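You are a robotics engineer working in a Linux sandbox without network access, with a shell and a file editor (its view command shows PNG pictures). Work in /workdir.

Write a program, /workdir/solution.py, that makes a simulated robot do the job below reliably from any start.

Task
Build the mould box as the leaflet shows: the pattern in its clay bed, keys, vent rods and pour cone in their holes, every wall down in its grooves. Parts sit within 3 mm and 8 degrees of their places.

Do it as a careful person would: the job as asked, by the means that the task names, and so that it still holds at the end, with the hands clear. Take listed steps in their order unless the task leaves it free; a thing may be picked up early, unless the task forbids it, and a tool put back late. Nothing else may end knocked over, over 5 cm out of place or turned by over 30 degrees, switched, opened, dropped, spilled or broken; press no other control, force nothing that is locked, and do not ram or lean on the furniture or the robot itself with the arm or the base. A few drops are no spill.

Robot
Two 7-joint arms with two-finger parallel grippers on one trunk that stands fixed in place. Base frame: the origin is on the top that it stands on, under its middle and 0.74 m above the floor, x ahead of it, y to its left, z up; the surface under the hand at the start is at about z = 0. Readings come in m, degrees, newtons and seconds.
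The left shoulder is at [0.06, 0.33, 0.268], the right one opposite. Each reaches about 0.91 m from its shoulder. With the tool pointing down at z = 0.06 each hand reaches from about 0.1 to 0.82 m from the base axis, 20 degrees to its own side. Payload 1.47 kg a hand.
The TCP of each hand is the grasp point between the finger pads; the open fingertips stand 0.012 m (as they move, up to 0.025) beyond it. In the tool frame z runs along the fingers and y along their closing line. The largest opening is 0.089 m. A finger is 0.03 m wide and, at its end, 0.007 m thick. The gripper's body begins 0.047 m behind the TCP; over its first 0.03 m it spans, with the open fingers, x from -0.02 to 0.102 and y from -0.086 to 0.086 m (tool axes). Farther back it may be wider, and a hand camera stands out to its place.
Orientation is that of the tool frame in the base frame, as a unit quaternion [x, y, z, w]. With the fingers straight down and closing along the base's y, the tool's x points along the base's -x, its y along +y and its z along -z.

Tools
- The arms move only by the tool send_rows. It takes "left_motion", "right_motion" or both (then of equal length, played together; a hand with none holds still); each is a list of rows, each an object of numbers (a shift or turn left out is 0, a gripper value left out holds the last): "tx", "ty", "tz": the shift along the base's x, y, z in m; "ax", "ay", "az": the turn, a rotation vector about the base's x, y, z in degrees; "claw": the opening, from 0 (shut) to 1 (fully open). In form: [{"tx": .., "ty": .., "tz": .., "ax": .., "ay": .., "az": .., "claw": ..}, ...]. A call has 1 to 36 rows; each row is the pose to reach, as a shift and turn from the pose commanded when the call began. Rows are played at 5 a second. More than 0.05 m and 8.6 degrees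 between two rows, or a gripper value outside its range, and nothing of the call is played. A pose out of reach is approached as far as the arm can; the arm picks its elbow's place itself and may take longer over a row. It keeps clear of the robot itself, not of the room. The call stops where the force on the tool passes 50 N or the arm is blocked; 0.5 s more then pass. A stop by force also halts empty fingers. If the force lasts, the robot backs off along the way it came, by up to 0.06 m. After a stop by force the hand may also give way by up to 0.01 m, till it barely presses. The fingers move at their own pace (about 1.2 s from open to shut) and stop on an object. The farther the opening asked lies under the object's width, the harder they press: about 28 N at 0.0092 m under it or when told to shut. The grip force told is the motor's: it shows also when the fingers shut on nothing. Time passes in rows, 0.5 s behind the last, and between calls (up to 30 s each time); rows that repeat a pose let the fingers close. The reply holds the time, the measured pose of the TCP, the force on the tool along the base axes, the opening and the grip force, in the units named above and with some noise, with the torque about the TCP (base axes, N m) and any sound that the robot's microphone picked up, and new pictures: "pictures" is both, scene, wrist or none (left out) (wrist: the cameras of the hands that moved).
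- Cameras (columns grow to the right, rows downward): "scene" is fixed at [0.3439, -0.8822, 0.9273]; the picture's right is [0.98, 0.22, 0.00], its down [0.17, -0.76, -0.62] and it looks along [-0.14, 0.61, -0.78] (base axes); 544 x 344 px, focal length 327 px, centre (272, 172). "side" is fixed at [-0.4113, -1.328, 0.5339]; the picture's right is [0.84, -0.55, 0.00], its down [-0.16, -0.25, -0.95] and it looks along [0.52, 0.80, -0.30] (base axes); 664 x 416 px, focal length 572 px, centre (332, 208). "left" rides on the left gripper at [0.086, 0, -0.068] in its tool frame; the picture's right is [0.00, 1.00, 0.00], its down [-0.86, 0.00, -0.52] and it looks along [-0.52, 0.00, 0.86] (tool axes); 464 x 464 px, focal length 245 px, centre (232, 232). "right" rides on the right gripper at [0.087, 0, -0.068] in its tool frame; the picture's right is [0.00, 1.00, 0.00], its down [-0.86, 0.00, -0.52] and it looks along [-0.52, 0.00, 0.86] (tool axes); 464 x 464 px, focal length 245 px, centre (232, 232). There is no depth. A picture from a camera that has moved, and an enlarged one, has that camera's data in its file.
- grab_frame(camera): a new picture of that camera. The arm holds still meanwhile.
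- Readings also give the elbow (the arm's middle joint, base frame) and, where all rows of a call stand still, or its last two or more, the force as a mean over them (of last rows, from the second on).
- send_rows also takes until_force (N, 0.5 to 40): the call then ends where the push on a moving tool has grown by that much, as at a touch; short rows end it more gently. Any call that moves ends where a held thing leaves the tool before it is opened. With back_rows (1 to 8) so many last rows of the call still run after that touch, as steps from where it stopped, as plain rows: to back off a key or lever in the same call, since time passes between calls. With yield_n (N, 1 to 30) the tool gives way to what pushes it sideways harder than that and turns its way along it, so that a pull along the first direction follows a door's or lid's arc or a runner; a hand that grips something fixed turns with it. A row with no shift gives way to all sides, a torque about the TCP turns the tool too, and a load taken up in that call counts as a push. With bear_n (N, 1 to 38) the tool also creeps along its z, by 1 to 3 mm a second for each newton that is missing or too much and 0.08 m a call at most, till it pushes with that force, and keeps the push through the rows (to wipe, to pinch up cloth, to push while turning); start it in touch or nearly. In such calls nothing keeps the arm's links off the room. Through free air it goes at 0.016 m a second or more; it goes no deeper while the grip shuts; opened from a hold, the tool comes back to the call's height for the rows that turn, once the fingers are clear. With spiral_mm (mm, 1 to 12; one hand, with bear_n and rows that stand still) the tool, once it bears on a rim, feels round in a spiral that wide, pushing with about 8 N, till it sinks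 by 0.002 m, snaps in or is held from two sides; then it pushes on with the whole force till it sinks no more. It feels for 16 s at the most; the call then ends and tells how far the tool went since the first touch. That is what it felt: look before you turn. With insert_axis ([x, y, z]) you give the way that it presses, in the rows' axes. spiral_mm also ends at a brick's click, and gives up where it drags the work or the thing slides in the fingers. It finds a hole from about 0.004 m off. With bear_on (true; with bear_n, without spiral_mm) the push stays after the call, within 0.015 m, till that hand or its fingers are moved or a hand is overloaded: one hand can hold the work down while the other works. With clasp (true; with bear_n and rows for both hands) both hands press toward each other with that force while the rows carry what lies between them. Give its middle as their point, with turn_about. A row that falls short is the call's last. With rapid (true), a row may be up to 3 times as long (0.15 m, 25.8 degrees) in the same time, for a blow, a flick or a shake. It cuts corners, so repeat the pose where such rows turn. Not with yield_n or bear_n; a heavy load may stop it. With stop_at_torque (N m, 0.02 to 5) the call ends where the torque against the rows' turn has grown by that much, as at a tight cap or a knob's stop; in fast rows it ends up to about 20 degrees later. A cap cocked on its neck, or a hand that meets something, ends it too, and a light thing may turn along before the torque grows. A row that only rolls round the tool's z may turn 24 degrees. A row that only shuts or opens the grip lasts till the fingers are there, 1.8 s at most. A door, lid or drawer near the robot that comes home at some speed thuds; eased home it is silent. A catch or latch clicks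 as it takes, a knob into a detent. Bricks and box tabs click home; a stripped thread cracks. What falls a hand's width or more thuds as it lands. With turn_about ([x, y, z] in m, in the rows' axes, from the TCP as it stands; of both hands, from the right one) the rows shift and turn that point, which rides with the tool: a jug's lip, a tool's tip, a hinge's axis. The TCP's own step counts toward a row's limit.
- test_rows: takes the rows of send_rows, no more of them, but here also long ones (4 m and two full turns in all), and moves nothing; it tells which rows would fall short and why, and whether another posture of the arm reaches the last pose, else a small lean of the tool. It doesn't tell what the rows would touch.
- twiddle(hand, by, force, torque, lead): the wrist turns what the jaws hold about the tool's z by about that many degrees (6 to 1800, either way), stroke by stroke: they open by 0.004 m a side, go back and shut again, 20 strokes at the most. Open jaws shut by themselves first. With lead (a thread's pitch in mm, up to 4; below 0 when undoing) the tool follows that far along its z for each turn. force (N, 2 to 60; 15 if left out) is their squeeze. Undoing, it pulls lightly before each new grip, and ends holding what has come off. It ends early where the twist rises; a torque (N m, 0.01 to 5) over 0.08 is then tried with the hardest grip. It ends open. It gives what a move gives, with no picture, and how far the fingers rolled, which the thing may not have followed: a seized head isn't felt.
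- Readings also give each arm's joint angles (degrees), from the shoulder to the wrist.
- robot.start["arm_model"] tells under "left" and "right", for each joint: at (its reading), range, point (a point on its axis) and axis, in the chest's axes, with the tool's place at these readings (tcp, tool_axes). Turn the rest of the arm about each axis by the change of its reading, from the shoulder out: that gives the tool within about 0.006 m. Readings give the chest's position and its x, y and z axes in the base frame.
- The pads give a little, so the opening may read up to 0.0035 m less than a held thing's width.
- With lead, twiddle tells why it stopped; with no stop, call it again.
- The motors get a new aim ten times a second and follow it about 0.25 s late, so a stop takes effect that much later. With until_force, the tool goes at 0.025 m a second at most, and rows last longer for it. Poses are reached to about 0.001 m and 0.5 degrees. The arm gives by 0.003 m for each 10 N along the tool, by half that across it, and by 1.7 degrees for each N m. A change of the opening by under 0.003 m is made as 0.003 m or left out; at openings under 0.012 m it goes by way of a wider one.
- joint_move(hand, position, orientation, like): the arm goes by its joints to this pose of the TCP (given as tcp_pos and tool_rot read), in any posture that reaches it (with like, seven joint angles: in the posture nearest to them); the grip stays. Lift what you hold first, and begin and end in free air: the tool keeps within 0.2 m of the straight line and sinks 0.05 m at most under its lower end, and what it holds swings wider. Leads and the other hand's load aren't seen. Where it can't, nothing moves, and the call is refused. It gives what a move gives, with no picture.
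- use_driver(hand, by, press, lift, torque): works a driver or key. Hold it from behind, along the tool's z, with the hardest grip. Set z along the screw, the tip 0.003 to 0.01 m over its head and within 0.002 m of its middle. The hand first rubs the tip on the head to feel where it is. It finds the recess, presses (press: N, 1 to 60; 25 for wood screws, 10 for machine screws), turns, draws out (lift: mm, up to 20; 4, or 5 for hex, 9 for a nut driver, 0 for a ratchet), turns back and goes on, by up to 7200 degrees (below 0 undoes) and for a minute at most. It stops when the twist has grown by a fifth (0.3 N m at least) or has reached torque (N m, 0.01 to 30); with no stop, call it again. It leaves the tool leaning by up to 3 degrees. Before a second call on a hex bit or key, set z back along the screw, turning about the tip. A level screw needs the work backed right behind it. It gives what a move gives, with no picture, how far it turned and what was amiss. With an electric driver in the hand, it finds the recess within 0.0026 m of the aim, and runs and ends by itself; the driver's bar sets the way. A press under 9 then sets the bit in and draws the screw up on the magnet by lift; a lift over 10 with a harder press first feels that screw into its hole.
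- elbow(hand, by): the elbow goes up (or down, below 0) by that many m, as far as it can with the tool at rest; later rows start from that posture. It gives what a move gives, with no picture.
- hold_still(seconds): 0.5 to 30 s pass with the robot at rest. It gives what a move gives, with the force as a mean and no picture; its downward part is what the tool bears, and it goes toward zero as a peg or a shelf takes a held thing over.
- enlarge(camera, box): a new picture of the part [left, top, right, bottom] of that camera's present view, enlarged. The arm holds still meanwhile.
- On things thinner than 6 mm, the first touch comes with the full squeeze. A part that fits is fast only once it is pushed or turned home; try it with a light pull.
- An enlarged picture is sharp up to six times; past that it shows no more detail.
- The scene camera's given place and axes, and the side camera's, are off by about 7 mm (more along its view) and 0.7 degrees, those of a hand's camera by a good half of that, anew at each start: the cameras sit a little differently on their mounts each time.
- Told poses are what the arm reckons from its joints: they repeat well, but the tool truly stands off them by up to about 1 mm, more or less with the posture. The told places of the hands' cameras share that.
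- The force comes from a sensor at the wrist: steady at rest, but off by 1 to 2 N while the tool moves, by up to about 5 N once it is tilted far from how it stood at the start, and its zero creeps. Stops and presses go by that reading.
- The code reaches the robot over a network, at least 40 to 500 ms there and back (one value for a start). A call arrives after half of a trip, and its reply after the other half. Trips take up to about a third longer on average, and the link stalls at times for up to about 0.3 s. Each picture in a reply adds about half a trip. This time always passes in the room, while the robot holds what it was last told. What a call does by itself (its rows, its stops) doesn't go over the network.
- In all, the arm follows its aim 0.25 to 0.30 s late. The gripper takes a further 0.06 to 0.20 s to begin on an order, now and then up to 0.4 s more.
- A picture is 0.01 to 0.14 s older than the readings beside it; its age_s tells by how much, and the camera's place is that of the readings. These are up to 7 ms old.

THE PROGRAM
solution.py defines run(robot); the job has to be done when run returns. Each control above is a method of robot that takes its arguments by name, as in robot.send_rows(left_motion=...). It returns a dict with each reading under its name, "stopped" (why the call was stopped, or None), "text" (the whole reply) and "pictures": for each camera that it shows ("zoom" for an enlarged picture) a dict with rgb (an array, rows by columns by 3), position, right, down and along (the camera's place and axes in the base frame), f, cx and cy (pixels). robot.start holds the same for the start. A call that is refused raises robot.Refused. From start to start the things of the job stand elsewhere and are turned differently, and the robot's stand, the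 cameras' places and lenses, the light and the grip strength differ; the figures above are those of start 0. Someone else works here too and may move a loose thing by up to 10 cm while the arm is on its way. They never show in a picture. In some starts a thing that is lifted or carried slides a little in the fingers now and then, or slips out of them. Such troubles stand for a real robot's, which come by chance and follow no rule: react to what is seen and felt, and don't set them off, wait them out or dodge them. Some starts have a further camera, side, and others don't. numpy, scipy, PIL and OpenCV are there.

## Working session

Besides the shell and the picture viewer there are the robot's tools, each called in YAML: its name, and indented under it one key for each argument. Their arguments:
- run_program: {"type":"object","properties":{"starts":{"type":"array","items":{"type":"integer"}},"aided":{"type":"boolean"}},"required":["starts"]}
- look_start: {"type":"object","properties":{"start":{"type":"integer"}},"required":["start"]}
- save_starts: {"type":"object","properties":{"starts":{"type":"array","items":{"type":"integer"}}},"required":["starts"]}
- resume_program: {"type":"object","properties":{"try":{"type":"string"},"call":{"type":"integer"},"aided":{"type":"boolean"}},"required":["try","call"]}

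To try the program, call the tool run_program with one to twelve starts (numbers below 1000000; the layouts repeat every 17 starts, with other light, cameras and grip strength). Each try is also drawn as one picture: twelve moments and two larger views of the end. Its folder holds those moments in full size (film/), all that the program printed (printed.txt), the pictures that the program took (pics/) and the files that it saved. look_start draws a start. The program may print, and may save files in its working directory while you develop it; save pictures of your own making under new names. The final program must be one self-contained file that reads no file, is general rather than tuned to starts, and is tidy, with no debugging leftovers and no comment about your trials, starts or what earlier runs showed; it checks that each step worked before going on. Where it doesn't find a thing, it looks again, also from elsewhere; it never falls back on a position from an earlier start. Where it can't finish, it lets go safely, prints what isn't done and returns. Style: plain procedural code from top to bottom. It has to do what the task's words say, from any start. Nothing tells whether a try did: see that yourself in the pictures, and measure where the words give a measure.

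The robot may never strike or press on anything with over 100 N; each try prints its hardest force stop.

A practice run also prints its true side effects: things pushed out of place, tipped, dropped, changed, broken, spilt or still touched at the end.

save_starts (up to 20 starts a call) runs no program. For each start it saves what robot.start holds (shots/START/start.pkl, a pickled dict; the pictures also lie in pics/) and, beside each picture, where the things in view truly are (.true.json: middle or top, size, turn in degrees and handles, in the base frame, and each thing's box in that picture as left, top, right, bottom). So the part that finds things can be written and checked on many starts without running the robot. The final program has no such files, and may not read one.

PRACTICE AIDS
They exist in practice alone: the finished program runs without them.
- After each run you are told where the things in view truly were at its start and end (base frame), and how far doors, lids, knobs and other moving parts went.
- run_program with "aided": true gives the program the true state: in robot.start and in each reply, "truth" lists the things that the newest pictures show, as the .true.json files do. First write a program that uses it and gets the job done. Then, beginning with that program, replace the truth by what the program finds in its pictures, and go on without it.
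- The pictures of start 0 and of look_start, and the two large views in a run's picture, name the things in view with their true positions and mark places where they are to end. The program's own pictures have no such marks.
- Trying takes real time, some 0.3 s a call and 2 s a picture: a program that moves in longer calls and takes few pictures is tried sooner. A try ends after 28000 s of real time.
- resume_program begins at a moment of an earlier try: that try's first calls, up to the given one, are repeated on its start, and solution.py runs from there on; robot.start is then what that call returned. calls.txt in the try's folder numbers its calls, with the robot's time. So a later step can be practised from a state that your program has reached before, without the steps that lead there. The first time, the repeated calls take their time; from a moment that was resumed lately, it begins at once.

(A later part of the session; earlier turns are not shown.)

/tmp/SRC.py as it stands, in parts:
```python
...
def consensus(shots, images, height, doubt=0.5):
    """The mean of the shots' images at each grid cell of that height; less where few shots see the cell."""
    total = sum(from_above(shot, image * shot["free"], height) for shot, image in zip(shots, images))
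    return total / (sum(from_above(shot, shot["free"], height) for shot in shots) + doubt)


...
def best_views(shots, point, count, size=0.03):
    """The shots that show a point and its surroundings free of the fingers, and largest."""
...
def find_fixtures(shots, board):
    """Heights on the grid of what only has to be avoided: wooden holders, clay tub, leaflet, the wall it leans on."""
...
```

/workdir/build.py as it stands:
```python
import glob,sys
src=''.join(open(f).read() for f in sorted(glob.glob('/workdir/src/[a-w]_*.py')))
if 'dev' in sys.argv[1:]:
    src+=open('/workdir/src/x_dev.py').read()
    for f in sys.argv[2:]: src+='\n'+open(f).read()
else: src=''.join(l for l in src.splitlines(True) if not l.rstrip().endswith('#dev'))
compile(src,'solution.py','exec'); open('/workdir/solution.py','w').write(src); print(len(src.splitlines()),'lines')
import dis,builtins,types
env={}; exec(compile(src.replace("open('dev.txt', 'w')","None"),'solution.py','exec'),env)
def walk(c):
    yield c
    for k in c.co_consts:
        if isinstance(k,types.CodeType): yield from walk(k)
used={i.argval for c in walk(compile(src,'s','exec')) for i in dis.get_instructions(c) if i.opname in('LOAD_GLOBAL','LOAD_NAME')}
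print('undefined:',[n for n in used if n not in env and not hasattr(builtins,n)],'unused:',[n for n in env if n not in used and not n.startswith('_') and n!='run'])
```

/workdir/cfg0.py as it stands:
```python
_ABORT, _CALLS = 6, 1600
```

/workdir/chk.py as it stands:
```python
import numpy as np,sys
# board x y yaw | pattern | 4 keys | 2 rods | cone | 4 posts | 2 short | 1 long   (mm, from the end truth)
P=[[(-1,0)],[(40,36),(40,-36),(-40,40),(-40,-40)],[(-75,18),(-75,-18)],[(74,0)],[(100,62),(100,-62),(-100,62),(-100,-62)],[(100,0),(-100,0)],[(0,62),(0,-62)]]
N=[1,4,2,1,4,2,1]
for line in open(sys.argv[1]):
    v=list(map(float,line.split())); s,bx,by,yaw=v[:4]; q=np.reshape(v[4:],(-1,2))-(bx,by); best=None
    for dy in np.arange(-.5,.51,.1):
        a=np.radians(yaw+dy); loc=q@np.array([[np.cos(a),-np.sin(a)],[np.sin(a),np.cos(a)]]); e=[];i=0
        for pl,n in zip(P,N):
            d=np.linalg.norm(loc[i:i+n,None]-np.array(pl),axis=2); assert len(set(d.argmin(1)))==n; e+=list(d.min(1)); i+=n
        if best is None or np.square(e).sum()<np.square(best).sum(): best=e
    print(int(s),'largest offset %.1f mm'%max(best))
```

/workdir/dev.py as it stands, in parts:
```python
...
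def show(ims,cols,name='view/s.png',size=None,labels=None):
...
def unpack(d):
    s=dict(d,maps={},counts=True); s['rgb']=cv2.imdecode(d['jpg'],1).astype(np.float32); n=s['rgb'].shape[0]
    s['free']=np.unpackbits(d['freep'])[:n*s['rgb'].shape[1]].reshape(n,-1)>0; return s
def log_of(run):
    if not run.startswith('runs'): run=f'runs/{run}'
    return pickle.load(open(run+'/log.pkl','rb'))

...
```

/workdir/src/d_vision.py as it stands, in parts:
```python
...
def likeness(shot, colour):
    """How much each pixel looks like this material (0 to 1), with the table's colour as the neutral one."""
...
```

run_program:
  starts: [210,211,212,213,214,215,216,217,218,219]

```text
start 210: the program ran to its end; ended at 897 s after 634 calls; force stops 0; side effects: none; picture: runs/029_start210/film.png
truly, at the start (base frame, m): moulding board middle [0.333, -0.038, 0.026], turned -101.0 degrees; small bottle pattern middle [0.401, -0.303, 0.028], turned 160.0 degrees; mould key middle [0.551, -0.335, 0.015], turned 139.0 degrees; mould key middle [0.467, -0.471, 0.015], turned -49.0 degrees; mould key middle [0.319, -0.495, 0.015], turned -131.0 degrees; vent rod middle [0.299, -0.244, 0.036], turned -99.0 degrees; vent rod middle [0.292, -0.288, 0.036], turned -99.0 degrees; pour cone middle [0.521, -0.08, 0.029], turned -157.0 degrees; corner post middle [0.413, 0.291, 0.044], turned -5.0 degrees; corner post middle [0.644, 0.278, 0.044], turned -49.0 degrees; corner post middle [0.418, 0.223, 0.044], turned -53.0 degrees; corner post middle [0.441, 0.168, 0.044], turned 62.0 degrees; short box wall middle [0.154, 0.22, 0.042], turned -72.0 degrees; short box wall middle [0.191, 0.231, 0.042], turned -72.0 degrees; long box wall middle [0.227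, 0.243, 0.042], turned -72.0 degrees; long box wall middle [0.263, 0.255, 0.042], turned -72.0 degrees
truly, at the end (base frame, m): moulding board middle [0.333, -0.039, 0.026], turned -101.0 degrees; small bottle pattern middle [0.333, -0.037, 0.051], turned -11.0 degrees; mould key middle [0.361, -0.085, 0.055], turned 129.0 degrees; mould key middle [0.379, -0.007, 0.055], turned -45.0 degrees; mould key middle [0.302, 0.008, 0.055], turned -111.0 degrees; mould key middle [0.29, -0.071, 0.055], turned 24.0 degrees; vent rod middle [0.365, 0.032, 0.068], turned 28.0 degrees; vent rod middle [0.33, 0.039, 0.068], turned -94.0 degrees; pour cone middle [0.32, -0.111, 0.069], turned -154.0 degrees; corner post middle [0.253, -0.126, 0.054], turned -11.0 degrees; corner post middle [0.413, 0.049, 0.054], turned 169.0 degrees; corner post middle [0.291, 0.071, 0.054], turned -100.0 degrees; corner post middle [0.375, -0.149, 0.054], turned 79.0 degrees; short box wall middle [0.315, -0.137, 0.06], turned -11.0 degrees; short box wall middle [0.353, 0.06, 0.06], turned -10.0 degrees; long box wall middle [0.394, -0.049, 0.06], turned 79.0 degrees
The mould box is built.

start 211: the program ran to its end; ended at 1066 s after 553 calls; force stops 0; side effects: none; picture: runs/029_start211/film.png
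truly, at the start (base frame, m): moulding board middle [0.351, -0.134, 0.026], turned 169.0 degrees; small bottle pattern middle [0.382, -0.33, 0.028], turned -158.0 degrees; mould key middle [0.145, -0.194, 0.015], turned -45.0 degrees; mould key middle [0.432, -0.427, 0.015], turned -106.0 degrees; mould key middle [0.478, -0.327, 0.015], turned -109.0 degrees; mould key middle [0.176, -0.268, 0.015], turned -140.0 degrees; vent rod middle [0.296, -0.31, 0.036], turned -90.0 degrees; vent rod middle [0.296, -0.355, 0.036], turned -90.0 degrees; pour cone middle [0.24, -0.523, 0.029], turned 30.0 degrees; corner post middle [0.526, 0.304, 0.044], turned 149.0 degrees; corner post middle [0.102, 0.068, 0.044], turned -75.0 degrees; corner post middle [0.398, 0.023, 0.044], turned -138.0 degrees; corner post middle [0.466, 0.125, 0.044], turned 35.0 degrees; short box wall middle [0.212, 0.147, 0.042], turned -89.0 degrees; short box wall middle [0.25, 0.148, 0.042], turned -89.0 degrees; long box wall middle [0.288, 0.149, 0.042], turned -89.0 degrees
truly, at the end (base frame, m): moulding board middle [0.351, -0.134, 0.026], turned 169.0 degrees; small bottle pattern middle [0.352, -0.134, 0.051], turned 79.0 degrees; mould key middle [0.304, -0.162, 0.055], turned -68.0 degrees; mould key middle [0.397, -0.102, 0.055], turned -12.0 degrees; mould key middle [0.318, -0.091, 0.055], turned 1.0 degrees; mould key middle [0.382, -0.18, 0.055], turned -91.0 degrees; vent rod middle [0.421, -0.166, 0.068], turned -38.0 degrees; vent rod middle [0.428, -0.13, 0.068], turned 20.0 degrees; pour cone middle [0.278, -0.12, 0.069], turned 124.0 degrees; corner post middle [0.437, -0.214, 0.054], turned 79.0 degrees; corner post middle [0.263, -0.055, 0.054], turned -101.0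 degrees; corner post middle [0.46, -0.092, 0.054], turned 169.0 degrees; corner post middle [0.24, -0.177, 0.054], turned -11.0 degrees; short box wall middle [0.252, -0.116, 0.06], turned -101.0 degrees; short box wall middle [0.448, -0.154, 0.06], turned -101.0 degrees; long box wall middle [0.338, -0.196, 0.06], turned -11.0 degrees
The mould box is built.

start 212: the program ran to its end; ended at 1802 s after 1265 calls; force stops 0; side effects: none; picture: runs/029_start212/film.png
truly, at the start (base frame, m): moulding board middle [0.343, 0.071, 0.026], turned -79.0 degrees; small bottle pattern middle [0.497, -0.205, 0.028], turned -179.0 degrees; mould key middle [0.237, -0.21, 0.015], turned 81.0 degrees; mould key middle [0.109, -0.189, 0.015], turned -104.0 degrees; mould key middle [0.214, -0.099, 0.015], turned 173.0 degrees; mould key middle [0.198, -0.192, 0.015], turned -127.0 degrees; vent rod middle [0.362, -0.154, 0.036], turned -92.0 degrees; vent rod middle [0.361, -0.199, 0.036], turned -92.0 degrees; pour cone middle [0.239, -0.413, 0.029], turned 57.0 degrees; corner post middle [0.389, 0.47, 0.044], turned 153.0 degrees; corner post middle [0.508, 0.083, 0.044], turned -98.0 degrees; corner post middle [0.659, 0.333, 0.044], turned 17.0 degrees; corner post middle [0.487, 0.264, 0.044], turned -89.0 degrees; short box wall middle [0.186, 0.312, 0.042], turned -67.0 degrees; short box wall middle [0.221, 0.327, 0.042], turned -67.0 degrees; long box wall middle [0.255, 0.342, 0.042], turned -67.0 degrees
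truly, at the end (base frame, m): moulding board middle [0.343, 0.071, 0.026], turned -79.0 degrees; small bottle pattern middle [0.343, 0.073, 0.051], turned 10.0 degrees; mould key middle [0.375, 0.119, 0.055], turned 62.0 degrees; mould key middle [0.297, 0.103, 0.055], turned -159.0 degrees; mould key middle [0.387, 0.039, 0.055], turned 124.0 degrees; mould key middle [0.315, 0.025, 0.055], turned -114.0 degrees; vent rod middle [0.347, 0.148, 0.068], turned -141.0 degrees; vent rod middle [0.311, 0.142, 0.068], turned -81.0 degrees; pour cone middle [0.357, -0.001, 0.069], turned 157.0 degrees; corner post middle [0.423, -0.016, 0.054], turned 101.0 degrees; corner post middle [0.301, -0.038, 0.054], turned 10.0 degrees; corner post middle [0.385, 0.181, 0.054], turned -170.0 degrees; corner post middle [0.263, 0.158, 0.054], turned -79.0 degrees; short box wall middle [0.362, -0.027, 0.06], turned 11.0 degrees; short box wall middle [0.325, 0.169, 0.06], turned 11.0 degrees; long box wall middle [0.404, 0.082, 0.06], turned -79.0 degrees
key: the right arm was stopped in row 3 (right hand): the held thing left the tool; the commanded pose is now the measured one; looking again
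short wall: the short wall is not to be seen; looking again
short wall: the short wall is not to be seen; looking again
check: a key does not sit right; looking again
check: a key does not sit right; looking again
The mould box is built.

start 213: the program ran to its end; ended at 791 s after 529 calls; force stops 0; side effects: none; picture: runs/029_start213/film.png
truly, at the start (base frame, m): moulding board middle [0.352, -0.061, 0.026], turned -87.0 degrees; small bottle pattern middle [0.457, -0.282, 0.028], turned -157.0 degrees; mould key middle [0.285, 0.128, 0.015], turned -44.0 degrees; mould key middle [0.229, -0.186, 0.015], turned -13.0 degrees; mould key middle [0.126, -0.209, 0.015], turned 140.0 degrees; mould key middle [0.172, -0.185, 0.015], turned -98.0 degrees; vent rod middle [0.328, -0.292, 0.036], turned -89.0 degrees; vent rod middle [0.329, -0.337, 0.036], turned -89.0 degrees; pour cone middle [0.383, -0.254, 0.029], turned -169.0 degrees; corner post middle [0.358, 0.12, 0.044], turned 145.0 degrees; corner post middle [0.496, 0.04, 0.044], turned -85.0 degrees; corner post middle [0.59, 0.254, 0.044], turned 44.0 degrees; corner post middle [0.609, 0.173, 0.044], turned 19.0 degrees; short box wall middle [0.317, 0.216, 0.042], turned -58.0 degrees; short box wall middle [0.349, 0.236, 0.042], turned -58.0 degrees; long box wall middle [0.381, 0.257, 0.042], turned -58.0 degrees
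truly, at the end (base frame, m): moulding board middle [0.352, -0.061, 0.026], turned -87.0 degrees; small bottle pattern middle [0.352, -0.059, 0.051], turned 3.0 degrees; mould key middle [0.39, -0.019, 0.055], turned 4.0 degrees; mould key middle [0.39, -0.098, 0.055], turned -55.0 degrees; mould key middle [0.31, -0.022, 0.055], turned 83.0 degrees; mould key middle [0.318, -0.103, 0.055], turned -110.0 degrees; vent rod middle [0.33, 0.013, 0.068], turned -71.0 degrees; vent rod middle [0.366, 0.015, 0.068], turned -116.0 degrees; pour cone middle [0.356, -0.134, 0.069], turned -152.0 degrees; corner post middle [0.409, 0.043, 0.054], turned -177.0 degrees; corner post middle [0.296, -0.164, 0.054], turned 4.0 degrees; corner post middle [0.285, 0.036, 0.054], turned -87.0 degrees; corner post middle [0.42, -0.157, 0.054], turned 93.0 degrees; short box wall middle [0.347, 0.039, 0.06], turned 3.0 degrees; short box wall middle [0.358, -0.16, 0.06], turned 4.0 degrees; long box wall middle [0.414, -0.057, 0.06], turned -87.0 degrees
The mould box is built.

start 214: the program ran to its end; ended at 983 s after 760 calls; force stops 0; side effects: none; picture: runs/029_start214/film.png
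truly, at the start (base frame, m): moulding board middle [0.358, -0.219, 0.026], turned 92.0 degrees; small bottle pattern middle [0.489, -0.442, 0.028], turned -165.0 degrees; mould key middle [0.233, -0.347, 0.015], turned 28.0 degrees; mould key middle [0.425, -0.447, 0.015], turned 178.0 degrees; mould key middle [0.401, -0.511, 0.015], turned 95.0 degrees; mould key middle [0.491, -0.271, 0.015], turned -92.0 degrees; vent rod middle [0.341, -0.407, 0.036], turned -95.0 degrees; vent rod middle [0.336, -0.452, 0.036], turned -95.0 degrees; pour cone middle [0.197, -0.162, 0.029], turned 77.0 degrees; corner post middle [0.465, 0.197, 0.044], turned -97.0 degrees; corner post middle [0.293, -0.012, 0.044], turned 168.0 degrees; corner post middle [0.505, -0.194, 0.044], turned -172.0 degrees; corner post middle [0.564, 0.178, 0.044], turned -173.0 degrees; short box wall middle [0.39, 0.043, 0.042], turned -83.0 degrees; short box wall middle [0.427, 0.047, 0.042], turned -83.0 degrees; long box wall middle [0.465, 0.052, 0.042], turned -83.0 degrees
truly, at the end (base frame, m): moulding board middle [0.358, -0.219, 0.026], turned 92.0 degrees; small bottle pattern middle [0.358, -0.22, 0.051], turned 3.0 degrees; mould key middle [0.321, -0.18, 0.055], turned 60.0 degrees; mould key middle [0.4, -0.258, 0.055], turned -165.0 degrees; mould key middle [0.32, -0.26, 0.055], turned -163.0 degrees; mould key middle [0.393, -0.178, 0.055], turned -120.0 degrees; vent rod middle [0.379, -0.294, 0.068], turned -47.0 degrees; vent rod middle [0.343, -0.294, 0.068], turned -94.0 degrees; pour cone middle [0.356, -0.145, 0.069], turned 65.0 degrees; corner post middle [0.292, -0.121, 0.054], turned -88.0 degrees; corner post middle [0.424, -0.317, 0.054], turned 92.0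 degrees; corner post middle [0.417, -0.117, 0.054], turned -178.0 degrees; corner post middle [0.3, -0.321, 0.054], turned 2.0 degrees; short box wall middle [0.362, -0.319, 0.06], turned -178.0 degrees; short box wall middle [0.355, -0.119, 0.06], turned -178.0 degrees; long box wall middle [0.296, -0.22, 0.06], turned -88.0 degrees
post: the left arm fell short; looking again
The mould box is built.

start 215: the program ran to its end; ended at 840 s after 547 calls; force stops 0; side effects: none; picture: runs/029_start215/film.png
truly, at the start (base frame, m): moulding board middle [0.276, 0.11, 0.026], turned 3.0 degrees; small bottle pattern middle [0.468, -0.185, 0.028], turned -155.0 degrees; mould key middle [0.197, -0.176, 0.015], turned -144.0 degrees; mould key middle [0.137, -0.207, 0.015], turned 160.0 degrees; mould key middle [0.156, -0.132, 0.015], turned 130.0 degrees; mould key middle [0.191, -0.23, 0.015], turned 23.0 degrees; vent rod middle [0.357, -0.175, 0.036], turned -85.0 degrees; vent rod middle [0.362, -0.22, 0.036], turned -85.0 degrees; pour cone middle [0.39, -0.074, 0.029], turned 178.0 degrees; corner post middle [0.516, 0.025, 0.044], turned 152.0 degrees; corner post middle [0.462, 0.394, 0.044], turned -57.0 degrees; corner post middle [0.543, 0.343, 0.044], turned -6.0 degrees; corner post middle [0.57, 0.401, 0.044], turned -79.0 degrees; short box wall middle [0.266, 0.314, 0.042], turned -86.0 degrees; short box wall middle [0.304, 0.317, 0.042], turned -86.0 degrees; long box wall middle [0.342, 0.319, 0.042], turned -86.0 degrees
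truly, at the end (base frame, m): moulding board middle [0.276, 0.11, 0.026], turned 3.0 degrees; small bottle pattern middle [0.275, 0.11, 0.051], turned -86.0 degrees; mould key middle [0.314, 0.148, 0.055], turned -156.0 degrees; mould key middle [0.239, 0.068, 0.055], turned -167.0 degrees; mould key middle [0.318, 0.076, 0.055], turned 118.0 degrees; mould key middle [0.234, 0.148, 0.055], turned -109.0 degrees; vent rod middle [0.201, 0.124, 0.068], turned -139.0 degrees; vent rod middle [0.202, 0.088, 0.068], turned -80.0 degrees; pour cone middle [0.35, 0.114, 0.069], turned 180.0 degrees; corner post middle [0.373, 0.178, 0.054], turned -177.0 degrees; corner post middle [0.379, 0.054, 0.054], turned 93.0 degrees; corner post middle [0.173, 0.168, 0.054], turned -87.0 degrees; corner post middle [0.179, 0.043, 0.054], turned 3.0 degrees; short box wall middle [0.176, 0.105, 0.06], turned -87.0 degrees; short box wall middle [0.376, 0.115, 0.06], turned -87.0 degrees; long box wall middle [0.273, 0.173, 0.06], turned 3.0 degrees
The mould box is built.

start 216: the program ran to its end; ended at 1250 s after 786 calls; force stops 0; side effects: none; picture: runs/029_start216/film.png
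truly, at the start (base frame, m): moulding board middle [0.191, -0.117, 0.026], turned -71.0 degrees; small bottle pattern middle [0.498, -0.422, 0.028], turned 168.0 degrees; mould key middle [0.221, -0.551, 0.015], turned -42.0 degrees; mould key middle [0.499, -0.234, 0.015], turned 15.0 degrees; mould key middle [0.289, -0.542, 0.015], turned 110.0 degrees; mould key middle [0.152, -0.493, 0.015], turned -133.0 degrees; vent rod middle [0.335, -0.358, 0.036], turned -92.0 degrees; vent rod middle [0.333, -0.403, 0.036], turned -92.0 degrees; pour cone middle [0.117, -0.403, 0.029], turned -157.0 degrees; corner post middle [0.412, -0.344, 0.044], turned -118.0 degrees; corner post middle [0.442, -0.107, 0.044], turned -4.0 degrees; corner post middle [0.42, -0.027, 0.044], turned 6.0 degrees; corner post middle [0.588, 0.189, 0.044], turned -161.0 degrees; short box wall middle [0.296, 0.139, 0.042], turned -95.0 degrees; short box wall middle [0.334, 0.135, 0.042], turned -95.0 degrees; long box wall middle [0.372, 0.132, 0.042], turned -95.0 degrees
truly, at the end (base frame, m): moulding board middle [0.191, -0.117, 0.026], turned -71.0 degrees; small bottle pattern middle [0.191, -0.116, 0.051], turned -161.0 degrees; mould key middle [0.216, -0.066, 0.055], turned 37.0 degrees; mould key middle [0.239, -0.143, 0.055], turned -11.0 degrees; mould key middle [0.141, -0.092, 0.055], turned -141.0 degrees; mould key middle [0.171, -0.166, 0.055], turned -10.0 degrees; vent rod middle [0.184, -0.041, 0.068], turned -103.0 degrees; vent rod middle [0.15, -0.052, 0.068], turned -28.0 degrees; pour cone middle [0.216, -0.187, 0.069], turned -92.0 degrees; corner post middle [0.099, -0.043, 0.054], turned -71.0 degrees; corner post middle [0.217, -0.002, 0.054], turned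 -161.0 degrees; corner post middle [0.283, -0.191, 0.054], turned 109.0 degrees; corner post middle [0.166, -0.232, 0.054], turned 19.0 degrees; short box wall middle [0.159, -0.022, 0.06], turned -161.0 degrees; short box wall middle [0.225, -0.211, 0.06], turned -161.0 degrees; long box wall middle [0.25, -0.097, 0.06], turned -71.0 degrees
short wall: the right arm was stopped in row 5 (right hand): the held thing left the tool; the commanded pose is now the measured one; looking again
The mould box is built.

start 217: the program ran to its end; ended at 857 s after 597 calls; force stops 0; side effects: none; picture: runs/029_start217/film.png
truly, at the start (base frame, m): moulding board middle [0.244, -0.148, 0.026], turned -89.0 degrees; small bottle pattern middle [0.382, -0.43, 0.028], turned -164.0 degrees; mould key middle [0.371, -0.167, 0.015], turned -8.0 degrees; mould key middle [0.412, -0.281, 0.015], turned 64.0 degrees; mould key middle [0.138, -0.5, 0.015], turned -23.0 degrees; vent rod middle [0.255, -0.338, 0.036], turned -92.0 degrees; vent rod middle [0.254, -0.383, 0.036], turned -92.0 degrees; pour cone middle [0.038, -0.438, 0.029], turned 113.0 degrees; corner post middle [0.411, 0.018, 0.044], turned 170.0 degrees; corner post middle [0.018, 0.088, 0.044], turned 127.0 degrees; corner post middle [0.307, 0.244, 0.044], turned 53.0 degrees; corner post middle [0.523, 0.259, 0.044], turned -131.0 degrees; short box wall middle [0.209, 0.109, 0.042], turned -94.0 degrees; short box wall middle [0.247, 0.106, 0.042], turned -94.0 degrees; long box wall middle [0.285, 0.103, 0.042], turned -94.0 degrees; long box wall middle [0.323, 0.1, 0.042], turned -94.0 degrees
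truly, at the end (base frame, m): moulding board middle [0.244, -0.148, 0.026], turned -89.0 degrees; small bottle pattern middle [0.244, -0.147, 0.051], turned 1.0 degrees; mould key middle [0.208, -0.188, 0.055], turned 91.0 degrees; mould key middle [0.281, -0.187, 0.055], turned -36.0 degrees; mould key middle [0.283, -0.107, 0.055], turned 20.0 degrees; mould key middle [0.204, -0.109, 0.055], turned 37.0 degrees; vent rod middle [0.26, -0.072, 0.068], turned -46.0 degrees; vent rod middle [0.224, -0.074, 0.068], turned -45.0 degrees; pour cone middle [0.246, -0.223, 0.069], turned -99.0 degrees; corner post middle [0.309, -0.246, 0.054], turned 91.0 degrees; corner post middle [0.304, -0.047, 0.054], turned -179.0 degrees; corner post middle [0.18, -0.049, 0.054], turned -89.0 degrees; corner post middle [0.184, -0.25, 0.054], turned 0.0 degrees; short box wall middle [0.247, -0.248, 0.06], turned -178.0 degrees; short box wall middle [0.242, -0.048, 0.06], turned 1.0 degrees; long box wall middle [0.306, -0.147, 0.06], turned -89.0 degrees
The mould box is built.

start 218: the program ran to its end; ended at 866 s after 539 calls; force stops 0; side effects: none; picture: runs/029_start218/film.png
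truly, at the start (base frame, m): moulding board middle [0.235, -0.018, 0.026], turned -92.0 degrees; small bottle pattern middle [0.416, -0.347, 0.028], turned 162.0 degrees; mould key middle [0.312, -0.434, 0.015], turned -104.0 degrees; mould key middle [0.317, -0.378, 0.015], turned -145.0 degrees; mould key middle [0.425, -0.047, 0.015], turned 176.0 degrees; mould key middle [0.464, -0.451, 0.015], turned 31.0 degrees; vent rod middle [0.259, -0.234, 0.036], turned -93.0 degrees; vent rod middle [0.257, -0.279, 0.036], turned -93.0 degrees; pour cone middle [0.495, -0.221, 0.029], turned -76.0 degrees; corner post middle [0.45, 0.241, 0.044], turned 15.0 degrees; corner post middle [0.498, 0.351, 0.044], turned 22.0 degrees; corner post middle [0.402, 0.071, 0.044], turned -135.0 degrees; corner post middle [0.491, 0.138, 0.044], turned -97.0 degrees; short box wall middle [0.19, 0.247, 0.042], turned -87.0 degrees; short box wall middle [0.228, 0.249, 0.042], turned -87.0 degrees; long box wall middle [0.266, 0.251, 0.042], turned -87.0 degrees
truly, at the end (base frame, m): moulding board middle [0.235, -0.018, 0.026], turned -92.0 degrees; small bottle pattern middle [0.235, -0.017, 0.051], turned 179.0 degrees; mould key middle [0.276, 0.02, 0.055], turned -76.0 degrees; mould key middle [0.198, -0.056, 0.055], turned -131.0 degrees; mould key middle [0.27, -0.058, 0.055], turned 129.0 degrees; mould key middle [0.196, 0.023, 0.055], turned 45.0 degrees; vent rod middle [0.256, 0.057, 0.068], turned 25.0 degrees; vent rod middle [0.219, 0.057, 0.068], turned -79.0 degrees; pour cone middle [0.233, -0.092, 0.069], turned -32.0 degrees; corner post middle [0.177, 0.084, 0.054], turned -92.0 degrees; corner post middle [0.17, -0.116, 0.054], turned -2.0 degrees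; corner post middle [0.294, -0.12, 0.054], turned 88.0 degrees; corner post middle [0.301, 0.08, 0.054], turned 178.0 degrees; short box wall middle [0.232, -0.119, 0.06], turned -2.0 degrees; short box wall middle [0.239, 0.081, 0.06], turned -2.0 degrees; long box wall middle [0.297, -0.021, 0.06], turned -92.0 degrees
The mould box is built.

start 219: the program ran to its end; ended at 1398 s after 977 calls; force stops 0; side effects: none; picture: runs/029_start219/film.png
truly, at the start (base frame, m): moulding board middle [0.326, -0.036, 0.026], turned 99.0 degrees; small bottle pattern middle [0.447, -0.283, 0.028], turned -173.0 degrees; mould key middle [0.136, -0.261, 0.015], turned 11.0 degrees; mould key middle [0.481, -0.039, 0.015], turned 2.0 degrees; mould key middle [0.518, -0.088, 0.015], turned -80.0 degrees; mould key middle [0.513, -0.33, 0.015], turned 48.0 degrees; vent rod middle [0.372, -0.275, 0.036], turned -96.0 degrees; vent rod middle [0.367, -0.32, 0.036], turned -96.0 degrees; pour cone middle [0.195, -0.23, 0.029], turned -60.0 degrees; corner post middle [0.468, 0.03, 0.044], turned -33.0 degrees; corner post middle [0.484, 0.245, 0.044], turned -115.0 degrees; corner post middle [0.272, 0.166, 0.044], turned -165.0 degrees; corner post middle [0.426, 0.138, 0.044], turned 1.0 degrees; short box wall middle [0.273, 0.271, 0.042], turned -95.0 degrees; short box wall middle [0.311, 0.268, 0.042], turned -95.0 degrees; long box wall middle [0.349, 0.265, 0.042], turned -95.0 degrees
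truly, at the end (base frame, m): moulding board middle [0.326, -0.036, 0.026], turned 99.0 degrees; small bottle pattern middle [0.326, -0.037, 0.051], turned 9.0 degrees; mould key middle [0.293, -0.082, 0.055], turned -25.0 degrees; mould key middle [0.355, 0.008, 0.055], turned -48.0 degrees; mould key middle [0.285, -0.002, 0.055], turned -116.0 degrees; mould key middle [0.372, -0.07, 0.055], turned -48.0 degrees; vent rod middle [0.355, -0.108, 0.068], turned -70.0 degrees; vent rod middle [0.319, -0.114, 0.068], turned -115.0 degrees; pour cone middle [0.315, 0.037, 0.069], turned -36.0 degrees; corner post middle [0.28, -0.145, 0.054], turned 9.0 degrees; corner post middle [0.249, 0.053, 0.054], turned -81.0 degrees; corner post middle [0.372, 0.072, 0.054], turned -172.0 degrees; corner post middle [0.403, -0.126, 0.054], turned 99.0 degrees; short box wall middle [0.311, 0.062, 0.06], turned 9.0 degrees; short box wall middle [0.342, -0.135, 0.06], turned 9.0 degrees; long box wall middle [0.387, -0.028, 0.06], turned -81.0 degrees
rod: the right arm was stopped in row 1 (right hand): the held thing left the tool; the commanded pose is now the measured one; looking again
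post: the right arm was stopped in row 3 (right hand): the held thing left the tool; the commanded pose is now the measured one; looking again
The mould box is built.
```

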